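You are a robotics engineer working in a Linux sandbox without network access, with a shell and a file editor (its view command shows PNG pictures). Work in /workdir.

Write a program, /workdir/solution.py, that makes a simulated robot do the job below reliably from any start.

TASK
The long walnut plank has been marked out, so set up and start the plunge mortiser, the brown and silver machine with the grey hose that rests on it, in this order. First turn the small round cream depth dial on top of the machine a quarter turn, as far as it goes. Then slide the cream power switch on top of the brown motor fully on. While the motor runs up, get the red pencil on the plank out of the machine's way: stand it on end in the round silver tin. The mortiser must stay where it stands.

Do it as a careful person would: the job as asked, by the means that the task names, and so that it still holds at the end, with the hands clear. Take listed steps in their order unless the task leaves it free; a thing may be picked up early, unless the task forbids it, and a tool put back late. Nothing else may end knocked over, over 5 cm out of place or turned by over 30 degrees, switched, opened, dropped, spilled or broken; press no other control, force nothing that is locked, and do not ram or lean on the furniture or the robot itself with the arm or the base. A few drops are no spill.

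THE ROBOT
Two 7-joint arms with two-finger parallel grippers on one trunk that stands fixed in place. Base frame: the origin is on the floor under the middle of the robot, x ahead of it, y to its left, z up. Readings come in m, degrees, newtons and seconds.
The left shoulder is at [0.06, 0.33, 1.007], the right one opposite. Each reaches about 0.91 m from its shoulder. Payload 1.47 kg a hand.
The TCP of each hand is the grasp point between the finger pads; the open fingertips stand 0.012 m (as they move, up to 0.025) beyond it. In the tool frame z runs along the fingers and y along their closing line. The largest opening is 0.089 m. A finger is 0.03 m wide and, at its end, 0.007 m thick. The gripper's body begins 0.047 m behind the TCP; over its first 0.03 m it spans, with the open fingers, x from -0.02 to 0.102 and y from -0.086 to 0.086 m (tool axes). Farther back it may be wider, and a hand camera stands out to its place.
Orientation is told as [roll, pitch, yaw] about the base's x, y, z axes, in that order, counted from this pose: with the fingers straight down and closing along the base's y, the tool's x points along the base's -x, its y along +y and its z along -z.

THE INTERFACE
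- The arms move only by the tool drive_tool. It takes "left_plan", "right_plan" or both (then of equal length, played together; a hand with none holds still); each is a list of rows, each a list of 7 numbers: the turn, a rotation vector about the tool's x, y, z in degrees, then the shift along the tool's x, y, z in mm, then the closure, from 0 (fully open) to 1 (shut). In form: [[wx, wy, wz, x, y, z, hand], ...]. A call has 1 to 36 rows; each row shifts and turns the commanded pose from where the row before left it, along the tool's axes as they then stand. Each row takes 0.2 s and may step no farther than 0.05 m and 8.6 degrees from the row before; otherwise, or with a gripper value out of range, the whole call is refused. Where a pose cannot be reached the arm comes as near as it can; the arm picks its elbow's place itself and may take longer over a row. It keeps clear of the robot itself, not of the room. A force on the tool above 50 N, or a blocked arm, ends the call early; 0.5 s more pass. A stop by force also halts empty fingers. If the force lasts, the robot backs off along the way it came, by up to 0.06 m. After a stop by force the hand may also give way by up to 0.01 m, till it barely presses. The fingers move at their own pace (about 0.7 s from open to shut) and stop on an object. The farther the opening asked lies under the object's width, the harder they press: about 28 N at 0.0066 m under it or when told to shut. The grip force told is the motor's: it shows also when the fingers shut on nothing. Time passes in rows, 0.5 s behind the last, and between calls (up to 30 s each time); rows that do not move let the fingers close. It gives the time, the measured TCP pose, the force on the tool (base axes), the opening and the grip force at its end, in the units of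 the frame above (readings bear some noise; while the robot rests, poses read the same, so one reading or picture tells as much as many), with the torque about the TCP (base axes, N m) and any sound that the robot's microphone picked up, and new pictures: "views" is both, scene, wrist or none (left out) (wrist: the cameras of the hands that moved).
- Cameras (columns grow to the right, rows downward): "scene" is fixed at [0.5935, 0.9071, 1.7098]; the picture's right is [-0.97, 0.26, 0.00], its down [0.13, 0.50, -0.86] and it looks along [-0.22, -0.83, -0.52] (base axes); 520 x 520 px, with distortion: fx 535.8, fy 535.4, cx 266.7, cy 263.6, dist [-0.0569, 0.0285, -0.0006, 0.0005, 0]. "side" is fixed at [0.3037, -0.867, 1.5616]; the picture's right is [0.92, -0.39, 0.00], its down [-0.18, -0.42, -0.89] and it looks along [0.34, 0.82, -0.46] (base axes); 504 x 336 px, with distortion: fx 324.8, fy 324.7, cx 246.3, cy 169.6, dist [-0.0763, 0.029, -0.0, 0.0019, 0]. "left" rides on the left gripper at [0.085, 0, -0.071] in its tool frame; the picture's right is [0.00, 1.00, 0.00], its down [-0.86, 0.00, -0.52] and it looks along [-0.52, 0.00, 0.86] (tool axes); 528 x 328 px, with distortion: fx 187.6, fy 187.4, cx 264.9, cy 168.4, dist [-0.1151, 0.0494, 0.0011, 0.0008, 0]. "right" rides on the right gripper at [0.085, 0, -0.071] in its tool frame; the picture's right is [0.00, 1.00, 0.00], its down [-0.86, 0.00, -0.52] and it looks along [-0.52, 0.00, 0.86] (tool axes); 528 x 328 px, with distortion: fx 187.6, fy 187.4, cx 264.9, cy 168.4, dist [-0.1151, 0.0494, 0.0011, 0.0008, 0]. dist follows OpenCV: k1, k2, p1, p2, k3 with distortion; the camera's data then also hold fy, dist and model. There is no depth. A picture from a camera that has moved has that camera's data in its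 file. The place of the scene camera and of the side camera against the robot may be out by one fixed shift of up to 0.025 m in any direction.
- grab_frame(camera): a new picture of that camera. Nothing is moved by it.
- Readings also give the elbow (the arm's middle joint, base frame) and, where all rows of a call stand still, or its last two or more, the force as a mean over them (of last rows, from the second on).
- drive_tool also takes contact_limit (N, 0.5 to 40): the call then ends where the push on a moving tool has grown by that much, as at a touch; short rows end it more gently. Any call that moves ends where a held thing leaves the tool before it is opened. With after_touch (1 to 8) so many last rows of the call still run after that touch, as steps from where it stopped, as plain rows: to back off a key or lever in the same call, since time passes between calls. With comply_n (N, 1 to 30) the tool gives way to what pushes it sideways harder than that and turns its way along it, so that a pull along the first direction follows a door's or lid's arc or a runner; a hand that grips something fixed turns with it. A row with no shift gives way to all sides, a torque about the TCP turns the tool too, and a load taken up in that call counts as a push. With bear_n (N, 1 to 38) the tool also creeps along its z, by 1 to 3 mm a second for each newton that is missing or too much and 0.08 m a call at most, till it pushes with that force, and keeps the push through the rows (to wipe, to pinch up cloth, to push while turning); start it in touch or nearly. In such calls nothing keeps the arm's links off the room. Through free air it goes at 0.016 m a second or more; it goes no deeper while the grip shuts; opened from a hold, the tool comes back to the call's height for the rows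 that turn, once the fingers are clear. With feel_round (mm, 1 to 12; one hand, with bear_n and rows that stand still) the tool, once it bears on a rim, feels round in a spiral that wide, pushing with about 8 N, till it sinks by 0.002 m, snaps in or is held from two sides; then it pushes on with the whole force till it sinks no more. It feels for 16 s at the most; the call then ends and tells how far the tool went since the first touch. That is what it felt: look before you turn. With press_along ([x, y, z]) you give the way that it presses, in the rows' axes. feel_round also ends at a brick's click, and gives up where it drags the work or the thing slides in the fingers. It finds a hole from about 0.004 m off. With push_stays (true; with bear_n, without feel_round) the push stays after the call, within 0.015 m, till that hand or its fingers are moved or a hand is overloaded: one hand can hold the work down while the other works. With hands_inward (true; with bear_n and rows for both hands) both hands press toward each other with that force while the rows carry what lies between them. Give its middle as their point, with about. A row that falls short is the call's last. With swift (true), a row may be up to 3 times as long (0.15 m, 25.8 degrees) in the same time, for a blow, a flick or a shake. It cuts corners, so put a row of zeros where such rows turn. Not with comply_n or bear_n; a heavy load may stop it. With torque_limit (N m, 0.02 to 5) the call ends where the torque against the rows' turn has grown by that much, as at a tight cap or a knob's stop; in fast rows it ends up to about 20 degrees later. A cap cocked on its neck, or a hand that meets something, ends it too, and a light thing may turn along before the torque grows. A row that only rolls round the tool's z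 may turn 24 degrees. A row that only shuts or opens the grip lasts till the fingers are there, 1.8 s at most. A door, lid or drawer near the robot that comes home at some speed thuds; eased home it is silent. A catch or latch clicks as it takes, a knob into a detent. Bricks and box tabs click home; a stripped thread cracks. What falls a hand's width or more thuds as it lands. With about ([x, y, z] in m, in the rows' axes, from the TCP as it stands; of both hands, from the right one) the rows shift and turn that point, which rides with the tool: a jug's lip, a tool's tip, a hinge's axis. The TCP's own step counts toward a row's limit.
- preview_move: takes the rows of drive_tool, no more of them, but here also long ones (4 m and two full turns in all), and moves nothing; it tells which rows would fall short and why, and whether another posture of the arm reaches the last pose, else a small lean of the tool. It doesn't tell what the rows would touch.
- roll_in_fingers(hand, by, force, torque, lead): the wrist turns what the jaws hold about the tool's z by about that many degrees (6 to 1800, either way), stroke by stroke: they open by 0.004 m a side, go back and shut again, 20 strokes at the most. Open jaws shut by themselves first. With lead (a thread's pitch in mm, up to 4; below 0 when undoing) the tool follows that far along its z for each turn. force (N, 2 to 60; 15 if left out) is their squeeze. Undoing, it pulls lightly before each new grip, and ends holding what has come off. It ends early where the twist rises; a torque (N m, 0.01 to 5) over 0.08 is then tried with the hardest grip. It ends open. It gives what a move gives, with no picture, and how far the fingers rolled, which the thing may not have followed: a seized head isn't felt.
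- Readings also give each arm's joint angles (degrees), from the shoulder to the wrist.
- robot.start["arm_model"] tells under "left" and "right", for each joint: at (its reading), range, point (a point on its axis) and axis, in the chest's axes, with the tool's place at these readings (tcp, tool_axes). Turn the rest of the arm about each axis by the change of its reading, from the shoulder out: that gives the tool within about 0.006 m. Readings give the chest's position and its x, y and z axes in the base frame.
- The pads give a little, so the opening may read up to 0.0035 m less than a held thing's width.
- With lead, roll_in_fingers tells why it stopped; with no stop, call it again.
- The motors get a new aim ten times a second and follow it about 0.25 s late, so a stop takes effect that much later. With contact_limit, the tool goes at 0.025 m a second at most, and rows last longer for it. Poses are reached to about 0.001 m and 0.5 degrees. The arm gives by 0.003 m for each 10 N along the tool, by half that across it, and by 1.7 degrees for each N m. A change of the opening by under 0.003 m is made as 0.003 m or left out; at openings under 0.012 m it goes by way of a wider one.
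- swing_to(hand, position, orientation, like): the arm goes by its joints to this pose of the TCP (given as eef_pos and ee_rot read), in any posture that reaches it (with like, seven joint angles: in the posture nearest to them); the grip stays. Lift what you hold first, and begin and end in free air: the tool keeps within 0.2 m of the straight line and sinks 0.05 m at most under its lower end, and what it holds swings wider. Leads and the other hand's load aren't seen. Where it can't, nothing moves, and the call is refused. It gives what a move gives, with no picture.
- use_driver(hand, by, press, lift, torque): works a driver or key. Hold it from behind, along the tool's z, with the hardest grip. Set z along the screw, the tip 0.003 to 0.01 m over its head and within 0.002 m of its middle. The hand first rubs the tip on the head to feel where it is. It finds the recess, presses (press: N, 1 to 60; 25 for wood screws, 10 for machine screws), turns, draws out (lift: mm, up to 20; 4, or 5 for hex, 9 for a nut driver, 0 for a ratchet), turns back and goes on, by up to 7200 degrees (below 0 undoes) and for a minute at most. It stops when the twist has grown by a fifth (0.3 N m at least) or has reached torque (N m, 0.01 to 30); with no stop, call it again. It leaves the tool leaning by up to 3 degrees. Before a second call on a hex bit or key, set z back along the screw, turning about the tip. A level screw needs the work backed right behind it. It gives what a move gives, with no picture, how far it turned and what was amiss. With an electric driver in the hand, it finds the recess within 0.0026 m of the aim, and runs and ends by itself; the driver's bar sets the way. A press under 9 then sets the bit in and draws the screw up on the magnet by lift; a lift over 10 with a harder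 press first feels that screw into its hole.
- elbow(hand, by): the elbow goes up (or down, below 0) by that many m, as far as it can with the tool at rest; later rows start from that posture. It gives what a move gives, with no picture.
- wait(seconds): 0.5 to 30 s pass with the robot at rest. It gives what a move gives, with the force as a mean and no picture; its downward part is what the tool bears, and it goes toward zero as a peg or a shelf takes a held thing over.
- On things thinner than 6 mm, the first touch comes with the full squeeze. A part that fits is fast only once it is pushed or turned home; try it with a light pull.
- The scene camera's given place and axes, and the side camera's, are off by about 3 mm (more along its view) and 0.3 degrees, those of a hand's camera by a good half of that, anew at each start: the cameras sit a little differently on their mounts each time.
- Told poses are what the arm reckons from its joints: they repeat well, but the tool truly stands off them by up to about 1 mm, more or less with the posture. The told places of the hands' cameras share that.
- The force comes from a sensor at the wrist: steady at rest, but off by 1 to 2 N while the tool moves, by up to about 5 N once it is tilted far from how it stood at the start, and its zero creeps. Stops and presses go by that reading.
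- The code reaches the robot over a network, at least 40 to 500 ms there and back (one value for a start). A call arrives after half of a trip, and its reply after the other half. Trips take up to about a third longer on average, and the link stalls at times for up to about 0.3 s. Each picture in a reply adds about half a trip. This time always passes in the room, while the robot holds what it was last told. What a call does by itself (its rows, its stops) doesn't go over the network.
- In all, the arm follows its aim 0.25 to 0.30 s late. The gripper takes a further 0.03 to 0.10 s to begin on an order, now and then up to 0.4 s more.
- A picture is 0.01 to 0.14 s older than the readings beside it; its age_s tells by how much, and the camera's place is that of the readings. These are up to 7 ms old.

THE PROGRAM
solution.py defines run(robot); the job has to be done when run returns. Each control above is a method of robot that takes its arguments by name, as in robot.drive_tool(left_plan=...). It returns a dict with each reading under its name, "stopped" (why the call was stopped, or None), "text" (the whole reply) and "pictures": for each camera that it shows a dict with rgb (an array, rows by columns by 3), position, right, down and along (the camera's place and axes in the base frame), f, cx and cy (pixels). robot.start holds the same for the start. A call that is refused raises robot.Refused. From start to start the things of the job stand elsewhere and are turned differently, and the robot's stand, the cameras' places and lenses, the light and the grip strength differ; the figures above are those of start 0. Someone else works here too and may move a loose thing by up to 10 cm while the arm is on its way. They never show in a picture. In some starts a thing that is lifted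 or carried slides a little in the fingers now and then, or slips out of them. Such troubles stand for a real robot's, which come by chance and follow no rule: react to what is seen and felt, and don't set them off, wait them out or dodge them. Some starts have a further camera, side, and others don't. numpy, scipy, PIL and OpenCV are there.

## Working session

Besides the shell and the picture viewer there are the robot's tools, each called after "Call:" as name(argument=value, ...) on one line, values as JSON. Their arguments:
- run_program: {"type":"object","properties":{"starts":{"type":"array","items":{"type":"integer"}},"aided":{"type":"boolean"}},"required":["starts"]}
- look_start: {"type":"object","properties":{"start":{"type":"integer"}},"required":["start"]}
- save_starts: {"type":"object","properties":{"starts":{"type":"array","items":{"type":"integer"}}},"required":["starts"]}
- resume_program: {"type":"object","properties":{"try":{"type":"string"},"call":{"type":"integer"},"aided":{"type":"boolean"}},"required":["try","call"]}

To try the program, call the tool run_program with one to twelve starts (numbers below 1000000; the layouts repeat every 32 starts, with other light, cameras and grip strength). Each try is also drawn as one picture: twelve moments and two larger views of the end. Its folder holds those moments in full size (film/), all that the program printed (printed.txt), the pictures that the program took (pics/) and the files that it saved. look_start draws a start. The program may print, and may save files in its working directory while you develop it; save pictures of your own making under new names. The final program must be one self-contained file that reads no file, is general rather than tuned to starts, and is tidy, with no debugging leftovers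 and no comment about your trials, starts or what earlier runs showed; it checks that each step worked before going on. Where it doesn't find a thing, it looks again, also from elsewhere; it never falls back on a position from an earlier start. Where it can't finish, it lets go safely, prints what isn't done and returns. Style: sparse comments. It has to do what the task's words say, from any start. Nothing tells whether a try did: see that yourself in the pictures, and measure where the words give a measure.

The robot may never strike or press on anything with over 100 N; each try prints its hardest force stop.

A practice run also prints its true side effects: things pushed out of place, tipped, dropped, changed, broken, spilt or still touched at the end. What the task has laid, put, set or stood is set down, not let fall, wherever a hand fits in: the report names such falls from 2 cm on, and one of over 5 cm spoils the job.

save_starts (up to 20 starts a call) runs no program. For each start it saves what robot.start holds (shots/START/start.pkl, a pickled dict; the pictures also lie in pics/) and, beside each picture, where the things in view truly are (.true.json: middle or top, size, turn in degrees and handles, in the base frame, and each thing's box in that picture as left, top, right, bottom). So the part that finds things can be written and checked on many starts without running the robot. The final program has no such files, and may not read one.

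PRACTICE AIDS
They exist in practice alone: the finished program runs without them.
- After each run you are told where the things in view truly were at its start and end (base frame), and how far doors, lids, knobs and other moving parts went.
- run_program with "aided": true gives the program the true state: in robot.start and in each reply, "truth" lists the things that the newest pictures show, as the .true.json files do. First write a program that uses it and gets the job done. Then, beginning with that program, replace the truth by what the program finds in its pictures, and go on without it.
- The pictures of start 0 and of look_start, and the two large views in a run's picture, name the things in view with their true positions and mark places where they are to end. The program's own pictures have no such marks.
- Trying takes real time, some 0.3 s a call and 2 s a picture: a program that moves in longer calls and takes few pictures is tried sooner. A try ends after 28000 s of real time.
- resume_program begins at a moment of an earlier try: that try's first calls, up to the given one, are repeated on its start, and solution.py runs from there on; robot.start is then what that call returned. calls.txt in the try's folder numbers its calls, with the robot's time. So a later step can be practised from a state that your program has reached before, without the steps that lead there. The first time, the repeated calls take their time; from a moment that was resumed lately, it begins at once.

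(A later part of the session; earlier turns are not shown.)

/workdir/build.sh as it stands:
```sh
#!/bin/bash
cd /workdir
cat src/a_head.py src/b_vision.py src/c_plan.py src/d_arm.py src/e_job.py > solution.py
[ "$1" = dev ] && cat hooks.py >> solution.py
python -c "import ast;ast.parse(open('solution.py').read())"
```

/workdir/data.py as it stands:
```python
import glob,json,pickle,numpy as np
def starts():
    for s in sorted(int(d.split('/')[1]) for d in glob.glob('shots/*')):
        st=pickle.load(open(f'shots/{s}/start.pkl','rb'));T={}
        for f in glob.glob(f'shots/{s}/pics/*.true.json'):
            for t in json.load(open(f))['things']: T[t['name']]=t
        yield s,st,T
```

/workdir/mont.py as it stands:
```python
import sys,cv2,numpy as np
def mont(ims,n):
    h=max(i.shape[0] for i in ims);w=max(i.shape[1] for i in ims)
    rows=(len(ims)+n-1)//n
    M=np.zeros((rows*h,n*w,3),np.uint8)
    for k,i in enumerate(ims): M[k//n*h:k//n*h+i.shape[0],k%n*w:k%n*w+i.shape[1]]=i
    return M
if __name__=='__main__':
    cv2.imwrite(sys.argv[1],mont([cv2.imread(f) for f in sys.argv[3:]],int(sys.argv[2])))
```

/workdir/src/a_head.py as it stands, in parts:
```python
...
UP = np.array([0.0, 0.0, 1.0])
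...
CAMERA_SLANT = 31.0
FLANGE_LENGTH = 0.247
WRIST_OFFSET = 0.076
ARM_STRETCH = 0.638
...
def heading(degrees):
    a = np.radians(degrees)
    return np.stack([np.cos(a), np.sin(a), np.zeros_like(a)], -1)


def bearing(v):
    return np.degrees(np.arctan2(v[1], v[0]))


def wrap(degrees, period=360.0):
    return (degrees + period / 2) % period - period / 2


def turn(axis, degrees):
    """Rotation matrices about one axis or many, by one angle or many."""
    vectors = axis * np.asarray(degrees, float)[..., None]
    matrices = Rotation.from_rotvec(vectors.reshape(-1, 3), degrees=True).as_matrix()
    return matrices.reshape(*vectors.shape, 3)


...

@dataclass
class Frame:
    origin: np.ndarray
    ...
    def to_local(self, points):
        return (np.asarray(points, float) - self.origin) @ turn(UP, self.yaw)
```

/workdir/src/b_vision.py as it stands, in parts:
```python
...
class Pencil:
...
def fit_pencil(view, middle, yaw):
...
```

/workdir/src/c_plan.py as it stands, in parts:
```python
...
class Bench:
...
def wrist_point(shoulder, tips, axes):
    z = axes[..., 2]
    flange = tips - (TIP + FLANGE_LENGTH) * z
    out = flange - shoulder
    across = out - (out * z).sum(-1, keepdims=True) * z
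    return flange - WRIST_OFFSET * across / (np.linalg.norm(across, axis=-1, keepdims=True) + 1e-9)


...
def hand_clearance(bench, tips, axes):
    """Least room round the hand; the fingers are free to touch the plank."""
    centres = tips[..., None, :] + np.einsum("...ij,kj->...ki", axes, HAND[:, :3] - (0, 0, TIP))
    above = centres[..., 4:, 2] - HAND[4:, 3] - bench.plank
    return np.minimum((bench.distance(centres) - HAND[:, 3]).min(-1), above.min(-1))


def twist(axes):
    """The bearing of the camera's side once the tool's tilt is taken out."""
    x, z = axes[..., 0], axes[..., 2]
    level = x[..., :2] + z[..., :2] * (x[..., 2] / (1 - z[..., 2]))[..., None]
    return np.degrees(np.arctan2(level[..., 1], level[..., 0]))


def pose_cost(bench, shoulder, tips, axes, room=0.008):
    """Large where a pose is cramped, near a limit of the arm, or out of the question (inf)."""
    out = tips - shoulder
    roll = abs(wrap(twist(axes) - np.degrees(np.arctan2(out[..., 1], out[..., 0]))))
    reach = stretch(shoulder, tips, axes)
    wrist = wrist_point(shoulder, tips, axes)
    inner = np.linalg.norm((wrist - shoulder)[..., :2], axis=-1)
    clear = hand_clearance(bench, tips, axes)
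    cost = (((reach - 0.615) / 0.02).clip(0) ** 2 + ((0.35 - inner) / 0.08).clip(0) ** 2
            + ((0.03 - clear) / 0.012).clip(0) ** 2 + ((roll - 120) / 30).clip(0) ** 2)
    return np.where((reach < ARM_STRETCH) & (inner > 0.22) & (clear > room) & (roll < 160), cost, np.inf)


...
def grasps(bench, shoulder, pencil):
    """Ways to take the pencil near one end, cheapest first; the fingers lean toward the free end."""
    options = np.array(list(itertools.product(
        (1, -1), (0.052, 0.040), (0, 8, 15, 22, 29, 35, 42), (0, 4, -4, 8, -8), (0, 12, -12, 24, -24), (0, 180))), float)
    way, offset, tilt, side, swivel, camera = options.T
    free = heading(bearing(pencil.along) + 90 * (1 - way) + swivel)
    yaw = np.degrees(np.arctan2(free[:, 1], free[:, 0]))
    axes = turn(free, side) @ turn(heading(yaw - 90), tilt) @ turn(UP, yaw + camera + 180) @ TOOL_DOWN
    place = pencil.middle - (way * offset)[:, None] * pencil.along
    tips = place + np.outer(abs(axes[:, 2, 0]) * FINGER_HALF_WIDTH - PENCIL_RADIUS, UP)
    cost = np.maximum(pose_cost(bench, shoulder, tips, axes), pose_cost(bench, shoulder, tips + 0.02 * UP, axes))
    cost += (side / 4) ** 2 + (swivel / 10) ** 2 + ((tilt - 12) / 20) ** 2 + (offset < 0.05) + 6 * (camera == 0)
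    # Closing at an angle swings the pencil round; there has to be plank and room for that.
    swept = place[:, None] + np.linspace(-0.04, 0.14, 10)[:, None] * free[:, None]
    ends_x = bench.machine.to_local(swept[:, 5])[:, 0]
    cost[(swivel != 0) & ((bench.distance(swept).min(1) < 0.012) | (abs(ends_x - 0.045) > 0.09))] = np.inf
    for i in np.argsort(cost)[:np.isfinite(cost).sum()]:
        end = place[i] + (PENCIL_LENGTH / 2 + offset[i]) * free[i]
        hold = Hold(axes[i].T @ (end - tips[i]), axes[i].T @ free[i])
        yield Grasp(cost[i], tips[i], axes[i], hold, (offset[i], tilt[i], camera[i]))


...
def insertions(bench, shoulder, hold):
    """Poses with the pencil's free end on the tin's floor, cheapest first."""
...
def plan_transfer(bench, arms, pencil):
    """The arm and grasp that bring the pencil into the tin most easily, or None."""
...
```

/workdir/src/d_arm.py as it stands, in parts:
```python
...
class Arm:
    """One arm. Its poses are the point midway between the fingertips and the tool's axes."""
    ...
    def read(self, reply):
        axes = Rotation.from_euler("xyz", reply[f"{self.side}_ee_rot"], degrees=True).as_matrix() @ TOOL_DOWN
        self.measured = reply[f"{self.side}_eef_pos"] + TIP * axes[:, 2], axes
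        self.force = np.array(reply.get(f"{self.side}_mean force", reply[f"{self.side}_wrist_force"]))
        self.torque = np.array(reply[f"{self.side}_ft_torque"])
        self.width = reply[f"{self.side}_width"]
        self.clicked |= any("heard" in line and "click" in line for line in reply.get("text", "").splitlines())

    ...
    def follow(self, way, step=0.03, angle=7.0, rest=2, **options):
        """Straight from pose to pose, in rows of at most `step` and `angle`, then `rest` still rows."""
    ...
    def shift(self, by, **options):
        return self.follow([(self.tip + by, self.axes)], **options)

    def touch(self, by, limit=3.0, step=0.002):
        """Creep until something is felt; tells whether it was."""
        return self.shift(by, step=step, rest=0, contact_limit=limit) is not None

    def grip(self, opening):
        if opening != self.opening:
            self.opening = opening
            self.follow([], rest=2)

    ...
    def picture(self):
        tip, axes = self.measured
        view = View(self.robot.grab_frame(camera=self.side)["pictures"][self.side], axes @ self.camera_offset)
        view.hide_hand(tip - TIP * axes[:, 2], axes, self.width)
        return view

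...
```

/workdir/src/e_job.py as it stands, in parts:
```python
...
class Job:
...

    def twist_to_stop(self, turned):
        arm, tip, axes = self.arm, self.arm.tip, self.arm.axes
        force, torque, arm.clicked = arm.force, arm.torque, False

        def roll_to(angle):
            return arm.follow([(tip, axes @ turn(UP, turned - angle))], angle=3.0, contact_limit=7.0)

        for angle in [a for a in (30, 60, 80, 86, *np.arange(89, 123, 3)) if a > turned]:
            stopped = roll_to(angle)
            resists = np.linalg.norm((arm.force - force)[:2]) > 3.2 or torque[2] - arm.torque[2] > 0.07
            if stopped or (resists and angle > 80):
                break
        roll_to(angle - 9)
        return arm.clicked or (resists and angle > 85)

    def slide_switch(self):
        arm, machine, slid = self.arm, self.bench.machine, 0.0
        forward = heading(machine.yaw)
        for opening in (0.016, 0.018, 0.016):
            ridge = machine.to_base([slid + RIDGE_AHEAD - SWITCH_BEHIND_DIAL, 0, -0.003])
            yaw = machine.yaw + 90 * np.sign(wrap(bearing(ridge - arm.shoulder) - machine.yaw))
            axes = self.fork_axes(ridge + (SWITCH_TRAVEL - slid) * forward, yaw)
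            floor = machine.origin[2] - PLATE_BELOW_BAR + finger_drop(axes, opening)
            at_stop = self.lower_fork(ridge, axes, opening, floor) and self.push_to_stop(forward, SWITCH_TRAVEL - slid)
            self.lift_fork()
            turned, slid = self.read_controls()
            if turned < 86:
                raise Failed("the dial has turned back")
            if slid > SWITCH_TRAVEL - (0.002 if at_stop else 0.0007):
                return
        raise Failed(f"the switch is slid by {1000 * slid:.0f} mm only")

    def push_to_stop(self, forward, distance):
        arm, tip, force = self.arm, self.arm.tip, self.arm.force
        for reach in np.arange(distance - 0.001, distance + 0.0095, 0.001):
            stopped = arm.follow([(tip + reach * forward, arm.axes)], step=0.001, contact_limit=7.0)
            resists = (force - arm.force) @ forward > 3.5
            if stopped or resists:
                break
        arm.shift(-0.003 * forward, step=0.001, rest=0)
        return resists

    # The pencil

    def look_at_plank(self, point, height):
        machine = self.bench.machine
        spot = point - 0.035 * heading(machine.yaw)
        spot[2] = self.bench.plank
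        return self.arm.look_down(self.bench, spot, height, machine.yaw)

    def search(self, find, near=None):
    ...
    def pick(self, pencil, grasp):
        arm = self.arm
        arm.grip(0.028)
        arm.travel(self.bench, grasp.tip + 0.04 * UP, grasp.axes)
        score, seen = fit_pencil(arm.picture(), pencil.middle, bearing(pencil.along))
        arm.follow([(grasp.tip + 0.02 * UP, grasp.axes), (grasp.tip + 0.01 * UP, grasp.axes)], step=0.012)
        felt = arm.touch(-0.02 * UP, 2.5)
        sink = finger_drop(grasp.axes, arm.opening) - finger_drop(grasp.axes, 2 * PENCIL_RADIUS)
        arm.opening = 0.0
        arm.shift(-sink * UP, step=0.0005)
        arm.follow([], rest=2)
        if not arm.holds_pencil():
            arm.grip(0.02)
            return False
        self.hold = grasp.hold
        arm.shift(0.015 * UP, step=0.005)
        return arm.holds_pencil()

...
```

View /workdir/runs/010_start0/film.png

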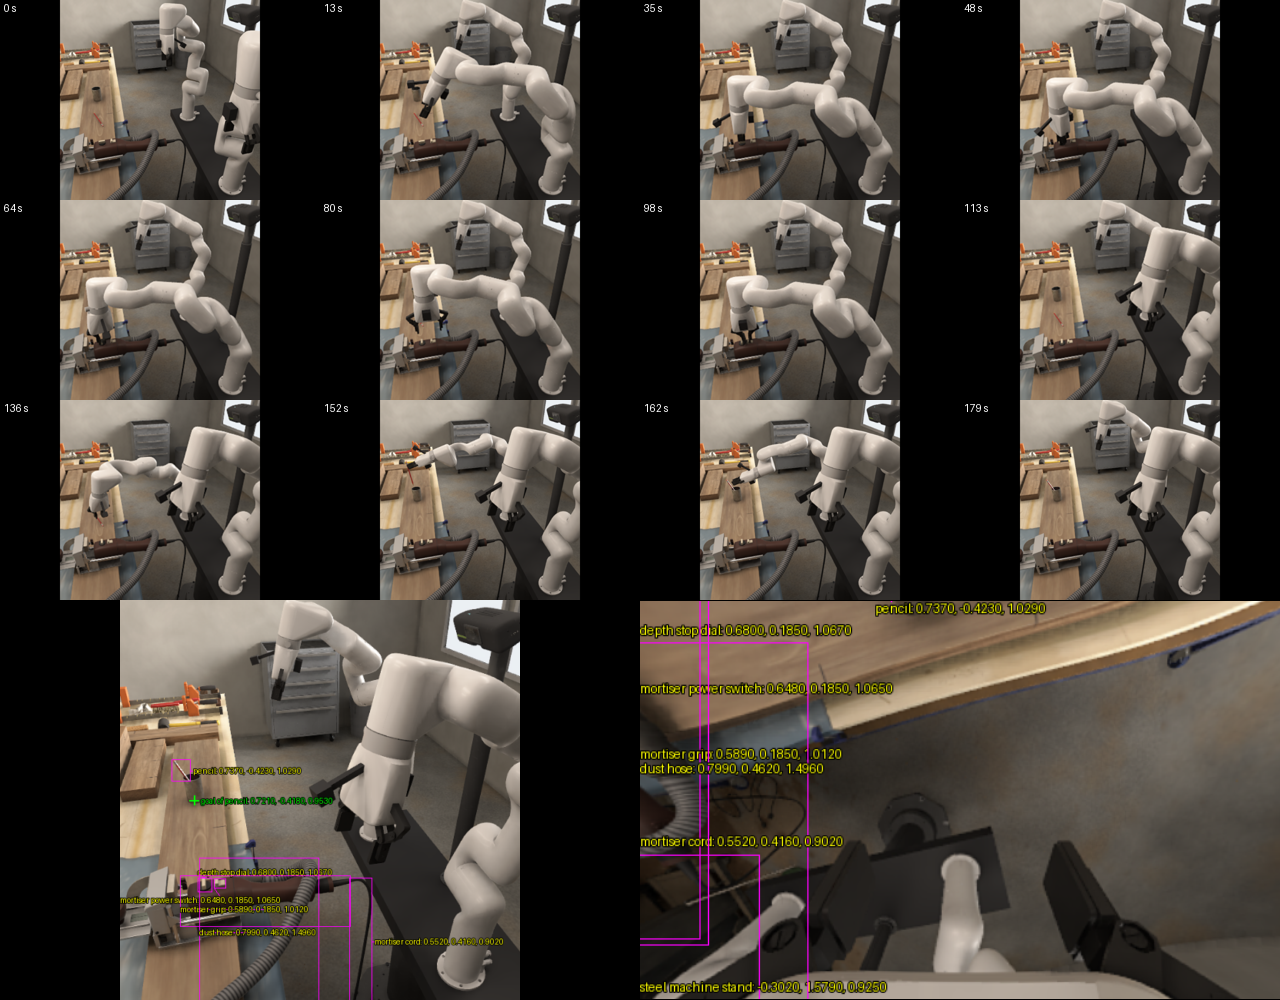

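```bash
cd /workdir; ls runs/010_start0/pics/*right.png; python mont.py v/m.png 3 runs/010_start0/pics/0{65,72,79,81}_right.png runs/010_start0/pics/072_scene.png runs/010_start0/pics/073_scene.png runs/010_start0/pics/076_scene.png 2>/dev/null || python mont.py v/m.png 3 runs/010_start0/pics/0{65,72,79,81}_right.png runs/010_start0/pics/071_scene.png runs/010_start0/pics/076_scene.png; sed -n 66,78p runs/010_start0/calls.txt | cut -c1-150
```

```text
runs/010_start0/pics/000_right.png
runs/010_start0/pics/073_right.png
runs/010_start0/pics/076_right.png
runs/010_start0/pics/078_right.png
runs/010_start0/pics/081_right.png
runs/010_start0/pics/085_right.png
runs/010_start0/pics/092_right.png
runs/010_start0/pics/100_right.png
runs/010_start0/pics/102_right.png
66 137.6 s drive_tool
67 139.6 s drive_tool
68 141.4 s drive_tool
69 142.4 s drive_tool
70 144.0 s drive_tool
71 152.0 s drive_tool
72 152.1 s grab_frame
73 157.1 s drive_tool
74 160.9 s drive_tool
75 162.2 s drive_tool
76 164.7 s drive_tool
77 169.3 s drive_tool
78 171.2 s drive_tool[ WARN:0@0.010] global loadsave.cpp:275 findDecoder imread_('runs/010_start0/pics/065_right.png'): can't open/read file: check file path/integrity
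[ WARN:0@0.011] global loadsave.cpp:275 findDecoder imread_('runs/010_start0/pics/072_right.png'): can't open/read file: check file path/integrity
[ WARN:0@0.011] global loadsave.cpp:275 findDecoder imread_('runs/010_start0/pics/079_right.png'): can't open/read file: check file path/integrity
[ WARN:0@0.018] global loadsave.cpp:275 findDecoder imread_('runs/010_start0/pics/071_scene.png'): can't open/read file: check file path/integrity
[ WARN:0@0.018] global loadsave.cpp:275 findDecoder imread_('runs/010_start0/pics/076_scene.png'): can't open/read file: check file path/integrity
Traceback (most recent call last):
  File "/workdir/mont.py", line 9, in <module>
    cv2.imwrite(sys.argv[1],mont([cv2.imread(f) for f in sys.argv[3:]],int(sys.argv[2])))
                            ~~~~^^^^^^^^^^^^^^^^^^^^^^^^^^^^^^^^^^^^^^^^^^^^^^^^^^^^^^^^
  File "/workdir/mont.py", line 3, in mont
    h=max(i.shape[0] for i in ims);w=max(i.shape[1] for i in ims)
  File "/workdir/mont.py", line 3, in <genexpr>
    h=max(i.shape[0] for i in ims);w=max(i.shape[1] for i in ims)
          ^^^^^^^
AttributeError: 'NoneType' object has no attribute 'shape'
```

View /workdir/v/m.png

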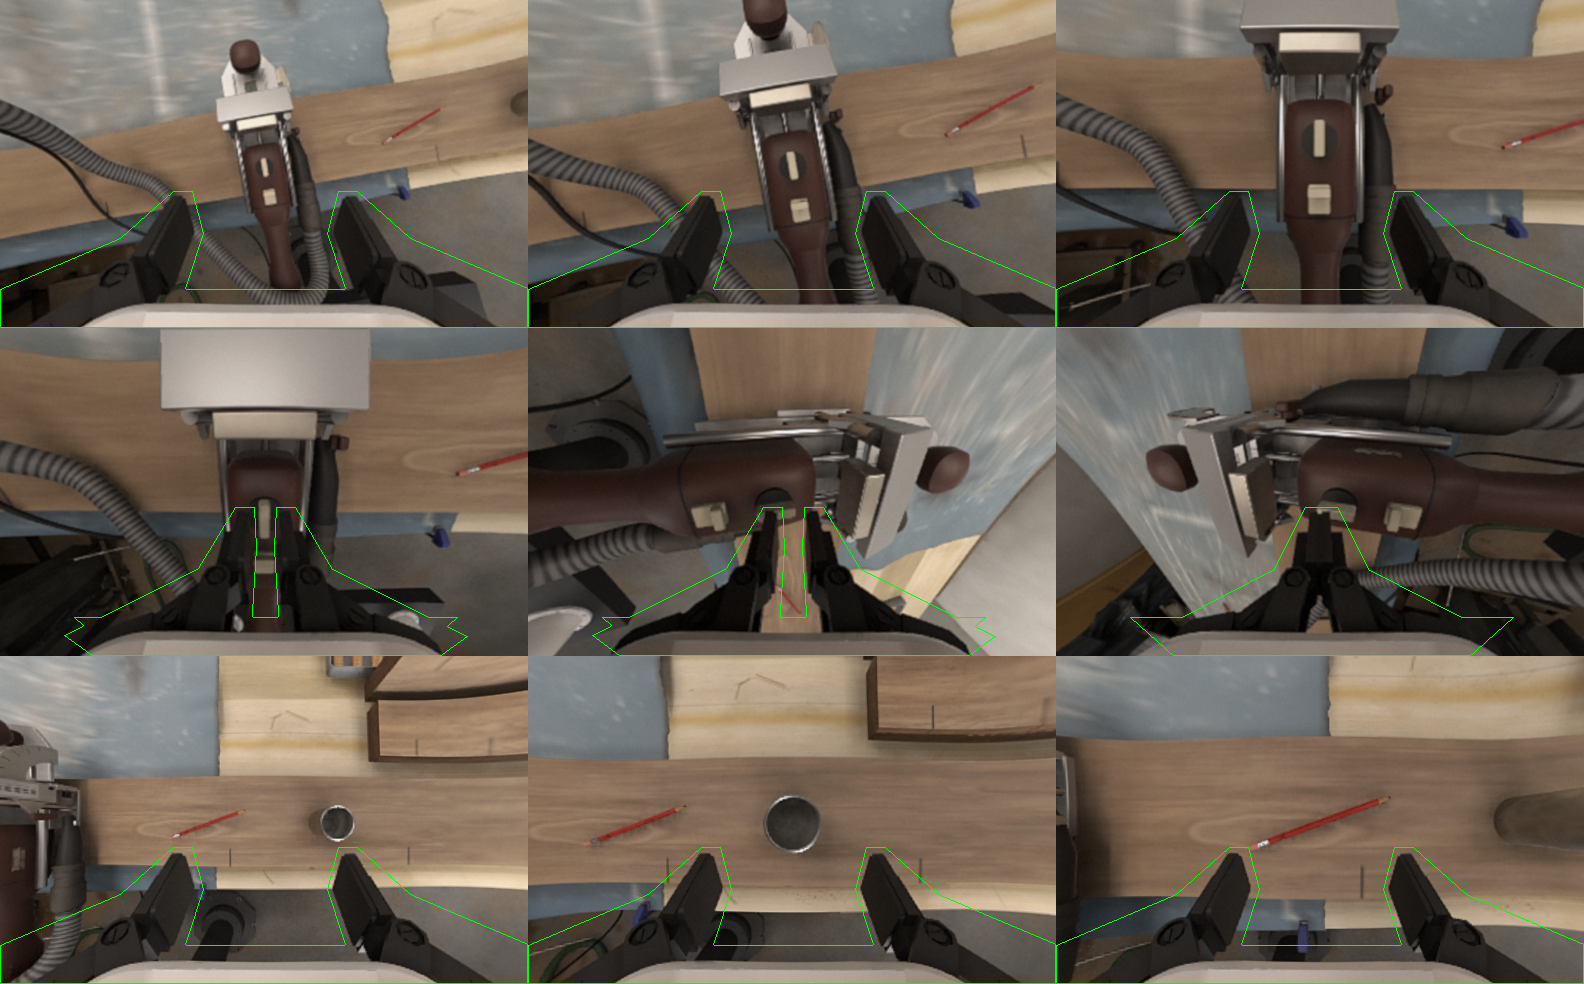

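```bash
cd /workdir; ls runs/010_start0/pics/ | tail -40 | grep png | tr '\n' ' '; python mont.py v/m.png 3 runs/010_start0/pics/{085,092,100,102}_right.png $(ls runs/010_start0/pics/09[1-9]_scene.png | sed -n '1p;$p')
```

```text
000_side.png 006_left.png 008_left.png 011_left.png 013_left.png 047_left.png 069_left.png 073_right.png 076_right.png 078_right.png 081_right.png 085_right.png 090_scene.png 091_scene.png 092_right.png 093_scene.png 094_scene.png 095_scene.png 100_right.png 102_right.png 
```

View /workdir/v/m.png

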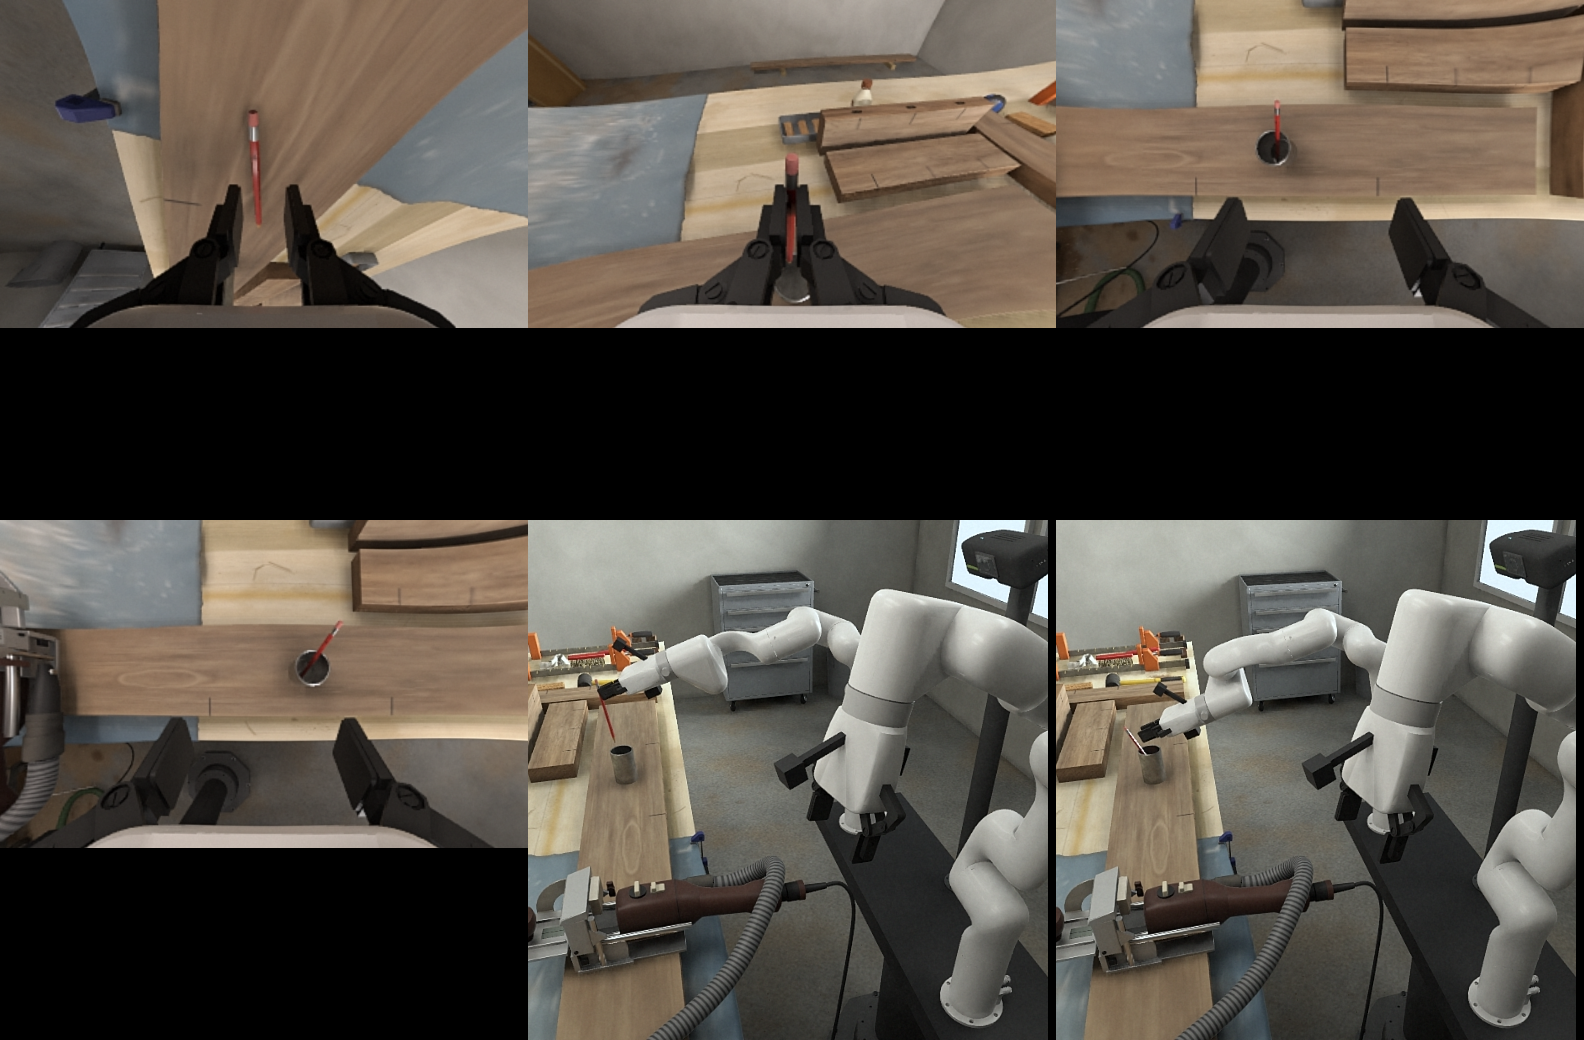

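```bash
cd /workdir; cat > e5.py <<'E'

def run(robot):
    print(robot.start.keys())
    if 'arm_model' not in robot.start: robot.start['arm_model']={'right':{'point':[[.06,-.33,0]]}}
    a=Arm(robot,'right');a.opening=0.;a.unfolded=True
    def pen(n):
        T={t['name']:t for t in robot.grab_frame(camera='scene')['truth']};p=T['pencil']
        d=np.cos(np.radians(p['tilt']))*heading(p['yaw'])-np.sin(np.radians(p['tilt']))*UP
        c=np.array(p['centre']);t=np.array(T['brush pot']['top'])
        print(n,p['centre'],p['yaw'],p['tilt'],'tin',t,'foot',(1000*(c+.086*d-t)).round(0),'mid',(1000*(c-t)).round(0),a.force)
        return c,d,t
    c,d,t=pen('start')
    a.shift(.003*UP)
    foot=c+.086*d+.003*UP
    R=turn(heading(bearing(-d)+90),LEAN-6)
    f2=np.r_[t[:2],foot[2]]+OFF*heading(bearing(-d))
    a.follow([(f2+R@(a.tip-foot),R@a.axes)],angle=2,step=.004);pen('leaned')
    a.touch(-.006*UP,1.5,.001);pen('down')
    a.shift(.0005*UP)
    a.grip(.013);pen('open');a.grip(.024);pen('open more')
    a.shift(-.07*a.axes[:,2],step=.01);pen('away')
    robot.wait(seconds=20);pen('later')
LEAN=14;OFF=0
E
cat src/a_head.py src/b_vision.py src/c_plan.py src/d_arm.py e5.py > solution.py
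```

```text
(no output)
```

Call:
resume_program(try="runs/010_start0", call=74, aided=true)

```text
start 0: the program ran to its end; ended at 194 s after 15 calls; force stops 0; side effects: none; picture: runs/011_start0/film.png
truly, at the start (base frame, m): depth stop dial middle [0.68, 0.185, 1.067], turned to 0.0 degrees (shut 0.0, open 90.0); mortiser power switch middle [0.634, 0.185, 1.065], slid to 0.0 (shut 0.0, open 0.014); pencil middle [0.718, -0.169, 0.953], turned -70.0 degrees; brush pot top [0.721, -0.418, 0.953], turned -67.0 degrees; steel machine stand middle [-0.302, 1.579, 0.925], turned 0.0 degrees
truly, at the end (base frame, m): depth stop dial middle [0.68, 0.185, 1.067], turned to 90.0 degrees (shut 0.0, open 90.0); mortiser power switch middle [0.648, 0.185, 1.065], slid to 0.014 (shut 0.0, open 0.014); pencil middle [0.737, -0.424, 1.029], turned 166.0 degrees; brush pot top [0.721, -0.418, 0.953], turned -67.0 degrees; steel machine stand middle [-0.302, 1.579, 0.925], turned 0.0 degrees; brush tin middle [0.721, -0.418, 0.994], turned -67.0 degrees; small bar clamp middle [0.563, -0.145, 0.816], turned 0.0 degrees; small clamp release middle [0.551, -0.158, 0.831], slid to -0.0 (shut 0.0, open 0.004); small clamp jaw middle [0.555, -0.137, 0.83], slid to -0.0 (shut -0.03, open 0.09); mortiser grip middle [0.589, 0.185, 1.012], slid to -0.0 (shut 0.0, open 0.044); small clamp trigger middle [0.548, -0.116, 0.834], turned to -0.0 degrees (shut 0.0, open 13.0); mortiser cord middle [0.552, 0.416, 0.902]; dust hose middle [0.799, 0.462, 1.496]
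truly, parts that move: depth stop dial turns from 0 (shut) to 90 (open) degrees: 0 at the start, 0 to 90 on the way, 90 at the end; mortiser power switch slides from 0 (shut) to 14 (open) mm: 0 at the start, 0 to 14 on the way, 14 at the end; mortiser grip slides from 0 (shut) to 44 (open) mm: -0 at the start, -0 to -0 on the way, -0 at the end; fence lock lever turns from 0 (shut) to 70 (open) degrees: 0 at the start, 0 to 0 on the way, 0 at the end; mortiser fence turns from 0 (shut) to 45 (open) degrees: -0 at the start, -0 to -0 on the way, -0 at the end; small clamp trigger turns from 0 (shut) to 13 (open) degrees: -0 at the start, -0 to -0 on the way, -0 at the end; small clamp jaw slides from -30 (shut) to 90 (open) mm: -0 at the start, -0 to -0 on the way, -0 at the end; small clamp release slides from 0 (shut) to 4 (open) mm: -0 at the start, -0 to -0 on the way, -0 at the end
dict_keys(['stopped', 'text', 'time_s', 'left_eef_pos', 'left_ee_rot', 'left_wrist_force', 'left_ft_torque', 'left_width', 'left_finger_force', 'left_joint angles', 'left_elbow', 'right_eef_pos', 'right_ee_rot', 'right_wrist_force', 'right_ft_torque', 'right_width', 'right_finger_force', 'right_joint angles', 'right_elbow', "right joints allow a turn about the tool's z of", 'chest position', 'chest axes', 'stopped in row 16 (right hand)', 'truth', 'pictures', 'arm_model'])
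start [0.73, -0.416, 1.039] 162.0 84 tin [ 0.721 -0.418  0.953] foot [0. 5. 0.] mid [ 9.  2. 86.] [-0.2  0.5  1.4]
leaned [0.741, -0.425, 1.04] 161.0 76 tin [ 0.721 -0.418  0.953] foot [ 0. -0.  4.] mid [20. -7. 87.] [-0.2   0.42  0.54]
down [0.741, -0.425, 1.037] 161.0 76 tin [ 0.721 -0.418  0.953] foot [ 0. -0.  1.] mid [20. -7. 84.] [-0.2  0.3  1.2]
open [0.737, -0.424, 1.029] 166.0 61 tin [ 0.721 -0.418  0.953] foot [-24.   4.   1.] mid [16. -6. 76.] [-0.06  0.48  0.54]
open more [0.737, -0.424, 1.029] 166.0 61 tin [ 0.721 -0.418  0.953] foot [-24.   4.   1.] mid [16. -6. 76.] [-0.11  0.52  0.58]
away [0.737, -0.424, 1.029] 166.0 61 tin [ 0.721 -0.418  0.953] foot [-24.   4.   1.] mid [16. -6. 76.] [-0.42  0.62  0.66]
later [0.737, -0.424, 1.029] 166.0 61 tin [ 0.721 -0.418  0.953] foot [-24.   4.   1.] mid [16. -6. 76.] [-0.42  0.62  0.66]
```

```bash
cd /workdir; sed -i 's/^LEAN=14;OFF=0/LEAN=5;OFF=.0145/' e5.py; cat src/a_head.py src/b_vision.py src/c_plan.py src/d_arm.py e5.py > solution.py
```

```text
(no output)
```

Call:
resume_program(try="runs/010_start0", call=74, aided=true)

```text
start 0: the program ran to its end; ended at 194 s after 15 calls; force stops 0; side effects: none; picture: runs/012_start0/film.png
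truly, at the start (base frame, m): depth stop dial middle [0.68, 0.185, 1.067], turned to 0.0 degrees (shut 0.0, open 90.0); mortiser power switch middle [0.634, 0.185, 1.065], slid to 0.0 (shut 0.0, open 0.014); pencil middle [0.718, -0.169, 0.953], turned -70.0 degrees; brush pot top [0.721, -0.418, 0.953], turned -67.0 degrees; steel machine stand middle [-0.302, 1.579, 0.925], turned 0.0 degrees
truly, at the end (base frame, m): depth stop dial middle [0.68, 0.185, 1.067], turned to 90.0 degrees (shut 0.0, open 90.0); mortiser power switch middle [0.648, 0.185, 1.065], slid to 0.014 (shut 0.0, open 0.014); pencil middle [0.743, -0.426, 1.039], turned 163.0 degrees; brush pot top [0.721, -0.418, 0.953], turned -67.0 degrees; steel machine stand middle [-0.302, 1.579, 0.925], turned 0.0 degrees; brush tin middle [0.721, -0.418, 0.994], turned -67.0 degrees; small bar clamp middle [0.563, -0.145, 0.816], turned 0.0 degrees; small clamp release middle [0.551, -0.158, 0.831], slid to -0.0 (shut 0.0, open 0.004); small clamp jaw middle [0.555, -0.137, 0.83], slid to -0.0 (shut -0.03, open 0.09); mortiser grip middle [0.589, 0.185, 1.012], slid to -0.0 (shut 0.0, open 0.044); small clamp trigger middle [0.548, -0.116, 0.834], turned to -0.0 degrees (shut 0.0, open 13.0); mortiser cord middle [0.552, 0.416, 0.902]; dust hose middle [0.799, 0.462, 1.496]
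truly, parts that move: depth stop dial turns from 0 (shut) to 90 (open) degrees: 0 at the start, 0 to 90 on the way, 90 at the end; mortiser power switch slides from 0 (shut) to 14 (open) mm: 0 at the start, 0 to 14 on the way, 14 at the end; small clamp release slides from 0 (shut) to 4 (open) mm: -0 at the start, -0 to -0 on the way, -0 at the end; small clamp jaw slides from -30 (shut) to 90 (open) mm: -0 at the start, -0 to -0 on the way, -0 at the end; mortiser grip slides from 0 (shut) to 44 (open) mm: -0 at the start, -0 to -0 on the way, -0 at the end; small clamp trigger turns from 0 (shut) to 13 (open) degrees: -0 at the start, -0 to -0 on the way, -0 at the end
dict_keys(['stopped', 'text', 'time_s', 'left_eef_pos', 'left_ee_rot', 'left_wrist_force', 'left_ft_torque', 'left_width', 'left_finger_force', 'left_joint angles', 'left_elbow', 'right_eef_pos', 'right_ee_rot', 'right_wrist_force', 'right_ft_torque', 'right_width', 'right_finger_force', 'right_joint angles', 'right_elbow', "right joints allow a turn about the tool's z of", 'chest position', 'chest axes', 'stopped in row 16 (right hand)', 'truth', 'pictures', 'arm_model'])
start [0.73, -0.416, 1.039] 162.0 84 tin [ 0.721 -0.418  0.953] foot [0. 5. 0.] mid [ 9.  2. 86.] [-0.2  0.5  1.4]
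leaned [0.742, -0.425, 1.042] 162.0 85 tin [ 0.721 -0.418  0.953] foot [14. -5.  3.] mid [21. -7. 89.] [-0.15  0.46  0.54]
down [0.742, -0.426, 1.039] 163.0 85 tin [ 0.721 -0.418  0.953] foot [14. -6.  0.] mid [21. -8. 86.] [0.  0.8 1.5]
open [0.743, -0.426, 1.039] 163.0 85 tin [ 0.721 -0.418  0.953] foot [15. -6.  0.] mid [22. -8. 86.] [-0.12  0.46  0.61]
open more [0.743, -0.426, 1.039] 163.0 85 tin [ 0.721 -0.418  0.953] foot [15. -6.  0.] mid [22. -8. 86.] [-0.18  0.5   0.61]
away [0.743, -0.426, 1.039] 163.0 85 tin [ 0.721 -0.418  0.953] foot [15. -6.  0.] mid [22. -8. 86.] [-0.3   0.64  0.7 ]
later [0.743, -0.426, 1.039] 163.0 85 tin [ 0.721 -0.418  0.953] foot [15. -6.  0.] mid [22. -8. 86.] [-0.3   0.64  0.7 ]
```

```bash
cd /workdir; python - <<'E'
h=open('src/a_head.py').read()
h=h.replace("FLANGE_LENGTH = 0.247\n","UPPER_ARM = 0.298\nFOREARM = 0.351\nFOREARM_KINK = 12.7\nFLANGE_LENGTH = 0.247\n");open('src/a_head.py','w').write(h)
c=open('src/c_plan.py').read()
a=c.index('def pose_cost');b=c.index('@dataclass\nclass Hold')
c=c[:a]+'''def wrist_bend(wrist, axes):
    """Degrees by which the tool is bent down from the forearm and sideways; `wrist` counts from the shoulder."""
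    reach = np.linalg.norm(wrist, axis=-1, keepdims=True)
    outward = heading(bearing(wrist))
    corner = np.arccos(((reach ** 2 + FOREARM ** 2 - UPPER_ARM ** 2) / (2 * reach * FOREARM)).clip(-1, 1))
    pitch = np.arcsin(wrist[..., 2:] / reach) - corner - np.radians(FOREARM_KINK)
    under = np.sin(pitch) * outward - np.cos(pitch) * UP
    return [np.degrees(np.arcsin((way * axes[..., 2]).sum(-1).clip(-1, 1))) for way in (under, np.cross(outward, UP))]


def pose_cost(bench, shoulder, tips, axes):
    """Large where a pose is cramped, near a limit of the arm, or out of the question (inf)."""
    roll = abs(wrap(twist(axes) - bearing(tips - shoulder)))
    wrist = wrist_point(shoulder, tips, axes) - shoulder
    reach, inner = np.linalg.norm(wrist, axis=-1), np.linalg.norm(wrist[..., :2], axis=-1)
    down, sideways = wrist_bend(wrist, axes)
    clear = hand_clearance(bench, tips, axes)
    excess = np.array([(reach - 0.615) / 0.02, (0.33 - inner) / 0.08, (0.03 - clear) / 0.012, (roll - 120) / 30,
                       (24 - np.hypot(down.clip(0), sideways)) / 7, (5 - down) / 10])
    possible = (reach < ARM_STRETCH) & (inner > 0.18) & (clear > 0.008) & (roll < 160)
    return np.where(possible, (excess.clip(0) ** 2).sum(0), np.inf)


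'''+c[b:]
c=c.replace("    yaw = np.degrees(np.arctan2(free[:, 1], free[:, 0]))\n","    yaw = bearing(free)\n")
c=c.replace("    return np.degrees(np.arctan2(level[..., 1], level[..., 0]))","    return bearing(level)")
c=c.replace("    out = tips - shoulder\n    hinge = heading(np.degrees(np.arctan2(out[..., 1], out[..., 0])) - 90)","    hinge = heading(bearing(tips - shoulder) - 90)")
c=c.replace("((tilt - 12) / 20) ** 2","((tilt - 15) / 20) ** 2")
open('src/c_plan.py','w').write(c)
h=open('src/a_head.py').read()
h=h.replace("return np.degrees(np.arctan2(v[1], v[0]))","v = np.asarray(v)\n    return np.degrees(np.arctan2(v[..., 1], v[..., 0]))");open('src/a_head.py','w').write(h)

j=open('src/e_job.py').read()
a=j.index('    def twist_to_stop');b=j.index('    def slide_switch')
j=j[:a]+'''    def twist_to_stop(self, turned):
        """Roll the fingers on until the dial clicks home or resists; tells whether it did."""
        arm, tip, axes = self.arm, self.arm.tip, self.arm.axes
        force, torque, arm.clicked = arm.force, arm.torque, False

        def roll_to(angle):
            pose = tip, axes @ turn(UP, turned - angle)
            return arm.follow([pose], angle=4.0, contact_limit=7.0, torque_limit=0.3)

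        for angle in [a for a in (45, 80, 85, *np.arange(88, 121, 2)) if a > turned]:
            home = arm.clicked
            stopped = roll_to(angle)
            resists = np.linalg.norm((arm.force - force)[:2]) > 3.2 or torque[2] - arm.torque[2] > 0.045
            if angle > 85 and (home or resists) or stopped:
                break
        roll_to(angle - 8)
        return angle > 85 and (arm.clicked or resists)

'''+j[b:]
a=j.index('    def push_to_stop');b=j.index('    # The pencil')
j=j[:a]+'''    def push_to_stop(self, forward, distance):
        """Push on until the switch clicks home or resists; tells whether it did."""
        arm, tip, force, arm.clicked = self.arm, self.arm.tip, self.arm.force, False
        for reach in np.arange(distance, distance + 0.0105, 0.001):
            home = arm.clicked
            stopped = arm.follow([(tip + reach * forward, arm.axes)], step=0.001, contact_limit=7.0)
            resists = (force - arm.force) @ forward > 4.0
            if home or resists or stopped:
                break
        arm.shift(-0.004 * forward, step=0.001, rest=0)
        return arm.clicked or resists

'''+j[b:]
j=j.replace('''        score, seen = fit_pencil(arm.picture(), pencil.middle, bearing(pencil.along))
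''','''        score, seen = fit_pencil(arm.picture(), pencil.middle, bearing(pencil.along))
        print('   hover',round(score,2),(1000*(seen.middle-pencil.middle)).round(1),wrap(bearing(seen.along)-bearing(pencil.along),180).round(1),seen.whole)
        if score<.1 or np.linalg.norm(seen.middle-pencil.middle)>.012: return False
''')
open('src/e_job.py','w').write(j)
E
cat > tp.py <<'E'
import sys,time
exec(open('src/a_head.py').read()+open('src/b_vision.py').read()+open('src/c_plan.py').read())
from data import starts
from types import SimpleNamespace as N
arms=[N(side='left',shoulder=np.array([.06,.33,1.007])),N(side='right',shoulder=np.array([.06,-.33,1.007]))]
def show(b,r):
    if r is None: return 'NONE'
    a,g=r;i=insertions(b,a.shoulder,g.hold)[0]
    w=[np.round(wrist_bend(wrist_point(a.shoulder,t,i.axes)-a.shoulder,i.axes)) for t in (i.tip,i.tip-.11*i.down)]
    return f'{g.cost:.1f} {a.side[0]} {np.array(g.kind).round(3).tolist()} side {np.degrees(np.arcsin(g.axes[2,1])):.0f} ins {i.cost:.1f} az {wrap(bearing(i.axes[:,2])-bearing(i.tip-a.shoulder)):.0f} tilt {np.degrees(np.arccos(-i.axes[2,2])):.0f} lean {np.degrees(np.arccos(-i.down[2])):.0f} bend {w}'
for s,st,T in starts():
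    if s>31: break
    m=Frame(np.r_[T['depth stop dial']['centre'][:2],1.076],bearing(T['mortiser power switch']['axis']))
    b=Bench(m,np.r_[T['brush pot']['top'][:2],1.039]);p=Pencil(np.array(T['pencil']['centre']),heading(T['pencil']['yaw']))
    t0=time.time();print(s,m.to_local(p.middle)[:2].round(2),m.to_local(b.tin)[:2].round(2),show(b,plan_transfer(b,arms,p)),round(time.time()-t0,1))
E
python tp.py; ./build.sh dev
```

```text
0 [ 0.04 -0.35] [ 0.04 -0.6 ] 1.3 r [0.052, 22.0, 180.0] side 4 ins 0.8 az -32 tilt 62 lean 6 bend [array([ 4., 38.]), array([17., 38.])] 0.1
1 [ 0.01 -0.26] [-0.01 -0.61] 0.6 r [0.052, 29.0, 180.0] side -0 ins 0.5 az 19 tilt 55 lean 6 bend [array([  6., -22.]), array([ 23., -22.])] 0.1
2 [ 0.05 -0.38] [ 0.1  -0.63] 0.1 r [0.052, 22.0, 180.0] side 0 ins 0.8 az 30 tilt 62 lean 6 bend [array([  3., -35.]), array([ 16., -35.])] 0.1
3 [ 0.03 -0.31] [ 0.   -0.55] 0.5 r [0.052, 22.0, 180.0] side -0 ins 0.8 az -31 tilt 62 lean 6 bend [array([ 3., 37.]), array([17., 37.])] 0.1
4 [ 0.09 -0.21] [ 0.1 -0.6] 11.4 r [0.052, 29.0, 180.0] side -8 ins 0.3 az -23 tilt 61 lean 0 bend [array([ 2., 27.]), array([17., 27.])] 0.1
5 [ 0.01 -0.18] [ 0.12 -0.31] 2.6 r [0.052, 22.0, 180.0] side 0 ins 0.4 az -28 tilt 68 lean 0 bend [array([ 3., 33.]), array([17., 33.])] 0.1
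6 [ 0.04 -0.23] [ 0.   -0.55] 0.2 r [0.052, 22.0, 180.0] side -0 ins 0.8 az 33 tilt 62 lean 6 bend [array([  4., -41.]), array([ 16., -41.])] 0.1
7 [ 0.07 -0.34] [ 0.07 -0.5 ] 2.7 r [0.052, 22.0, 180.0] side -0 ins 0.8 az 32 tilt 62 lean 6 bend [array([  3., -39.]), array([ 16., -39.])] 0.1
8 [ 0.02 -0.3 ] [ 0.11 -0.48] 3.3 r [0.052, 22.0, 180.0] side 0 ins 0.6 az 27 tilt 62 lean 6 bend [array([  4., -32.]), array([ 18., -32.])] 0.1
9 [ 0.08 -0.19] [ 0.02 -0.58] 3.2 r [0.052, 22.0, 180.0] side 0 ins 0.8 az 30 tilt 62 lean 6 bend [array([  2., -37.]), array([ 15., -37.])] 0.1
10 [ 0.02 -0.51] [ 0.11 -0.64] 0.1 r [0.052, 22.0, 180.0] side -0 ins 1.5 az -54 tilt 68 lean 0 bend [array([16., 68.]), array([20., 68.])] 0.1
11 [ 0.04 -0.44] [ 0.11 -0.29] 1.0 r [0.052, 22.0, 180.0] side 0 ins 0.5 az -23 tilt 62 lean 6 bend [array([ 7., 26.]), array([24., 26.])] 0.1
12 [ 0.02 -0.38] [ 0.1  -0.28] 5.4 l [0.052, 35.0, 180.0] side 0 ins 0.4 az -15 tilt 55 lean 0 bend [array([18., 16.]), array([36., 16.])] 0.1
13 [ 0.06 -0.36] [-0.01 -0.55] 0.1 r [0.052, 22.0, 180.0] side -0 ins 0.8 az -31 tilt 62 lean 6 bend [array([ 2., 39.]), array([15., 39.])] 0.1
14 [ 0.06 -0.3 ] [ 0.1  -0.68] 0.7 r [0.052, 29.0, 180.0] side 0 ins 0.2 az 22 tilt 61 lean 0 bend [array([  6., -25.]), array([ 21., -25.])] 0.1
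15 [-0.04 -0.33] [ 0.08 -0.43] 0.1 r [0.052, 22.0, 180.0] side 0 ins 0.7 az 27 tilt 62 lean 6 bend [array([  2., -32.]), array([ 16., -32.])] 0.1
16 [ 0.06 -0.36] [ 0.05 -0.54] 0.1 r [0.052, 22.0, 180.0] side -0 ins 1.9 az -59 tilt 68 lean 0 bend [array([23., 66.]), array([24., 66.])] 0.1
17 [ 0.08 -0.23] [ 0.06 -0.65] 2.8 r [0.052, 22.0, 180.0] side -0 ins 2.8 az -69 tilt 68 lean 0 bend [array([36., 52.]), array([31., 52.])] 0.1
18 [ 0.07 -0.18] [ 0.03 -0.55] 2.6 r [0.052, 22.0, 180.0] side 0 ins 0.8 az 32 tilt 62 lean 6 bend [array([  3., -39.]), array([ 16., -39.])] 0.1
19 [ 0.02 -0.38] [ 0.07 -0.5 ] 1.8 r [0.052, 22.0, 180.0] side 0 ins 0.8 az -31 tilt 62 lean 6 bend [array([ 2., 38.]), array([16., 38.])] 0.1
20 [ 0.05 -0.32] [ 0.08 -0.44] 2.9 r [0.052, 22.0, 180.0] side -0 ins 0.5 az 20 tilt 62 lean 6 bend [array([  3., -23.]), array([ 19., -24.])] 0.1
21 [ 0.05 -0.35] [ 0.06 -0.49] 1.1 r [0.052, 22.0, 180.0] side -0 ins 0.8 az 27 tilt 62 lean 6 bend [array([  1., -33.]), array([ 16., -33.])] 0.1
22 [ 0.03 -0.25] [ 0.03 -0.43] 0.1 r [0.052, 22.0, 180.0] side -0 ins 2.2 az 63 tilt 68 lean 0 bend [array([ 27., -63.]), array([ 26., -62.])] 0.1
23 [ 0.02 -0.15] [ 0.06 -0.29] 4.4 r [0.04, 8.0, 180.0] side 4 ins 2.3 az 44 tilt 70 lean 12 bend [array([  2., -55.]), array([ 11., -54.])] 0.1
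24 [ 0.06 -0.44] [-0.   -0.67] 2.6 r [0.052, 22.0, 180.0] side 4 ins 0.8 az -32 tilt 62 lean 6 bend [array([ 3., 38.]), array([16., 38.])] 0.1
26 [ 0.08 -0.48] [ 0.02 -0.71] 1.0 r [0.052, 15.0, 180.0] side -0 ins 1.3 az -42 tilt 69 lean 6 bend [array([ 2., 53.]), array([11., 53.])] 0.1
27 [ 0.09 -0.2 ] [ 0.  -0.6] 5.6 r [0.052, 35.0, 180.0] side -0 ins 0.3 az 23 tilt 55 lean 0 bend [array([  9., -25.]), array([ 25., -26.])] 0.1
28 [ 0.01 -0.14] [ 0.01 -0.4 ] 4.0 l [0.052, 22.0, 180.0] side 4 ins 1.3 az -17 tilt 68 lean 0 bend [array([ 3., 19.]), array([21., 20.])] 0.1
29 [ 0.02 -0.41] [ 0.07 -0.31] 2.6 r [0.052, 29.0, 180.0] side 0 ins 1.8 az -51 tilt 61 lean 0 bend [array([23., 61.]), array([28., 61.])] 0.1
30 [ 0.05 -0.16] [ 0.05 -0.25] 4.7 r [0.052, 22.0, 180.0] side 4 ins 0.7 az 28 tilt 62 lean 6 bend [array([  4., -33.]), array([ 18., -33.])] 0.1
31 [ 0.08 -0.32] [-0.02 -0.59] 0.5 r [0.052, 22.0, 180.0] side 0 ins 0.8 az -32 tilt 62 lean 6 bend [array([ 3., 41.]), array([15., 41.])] 0.1
```

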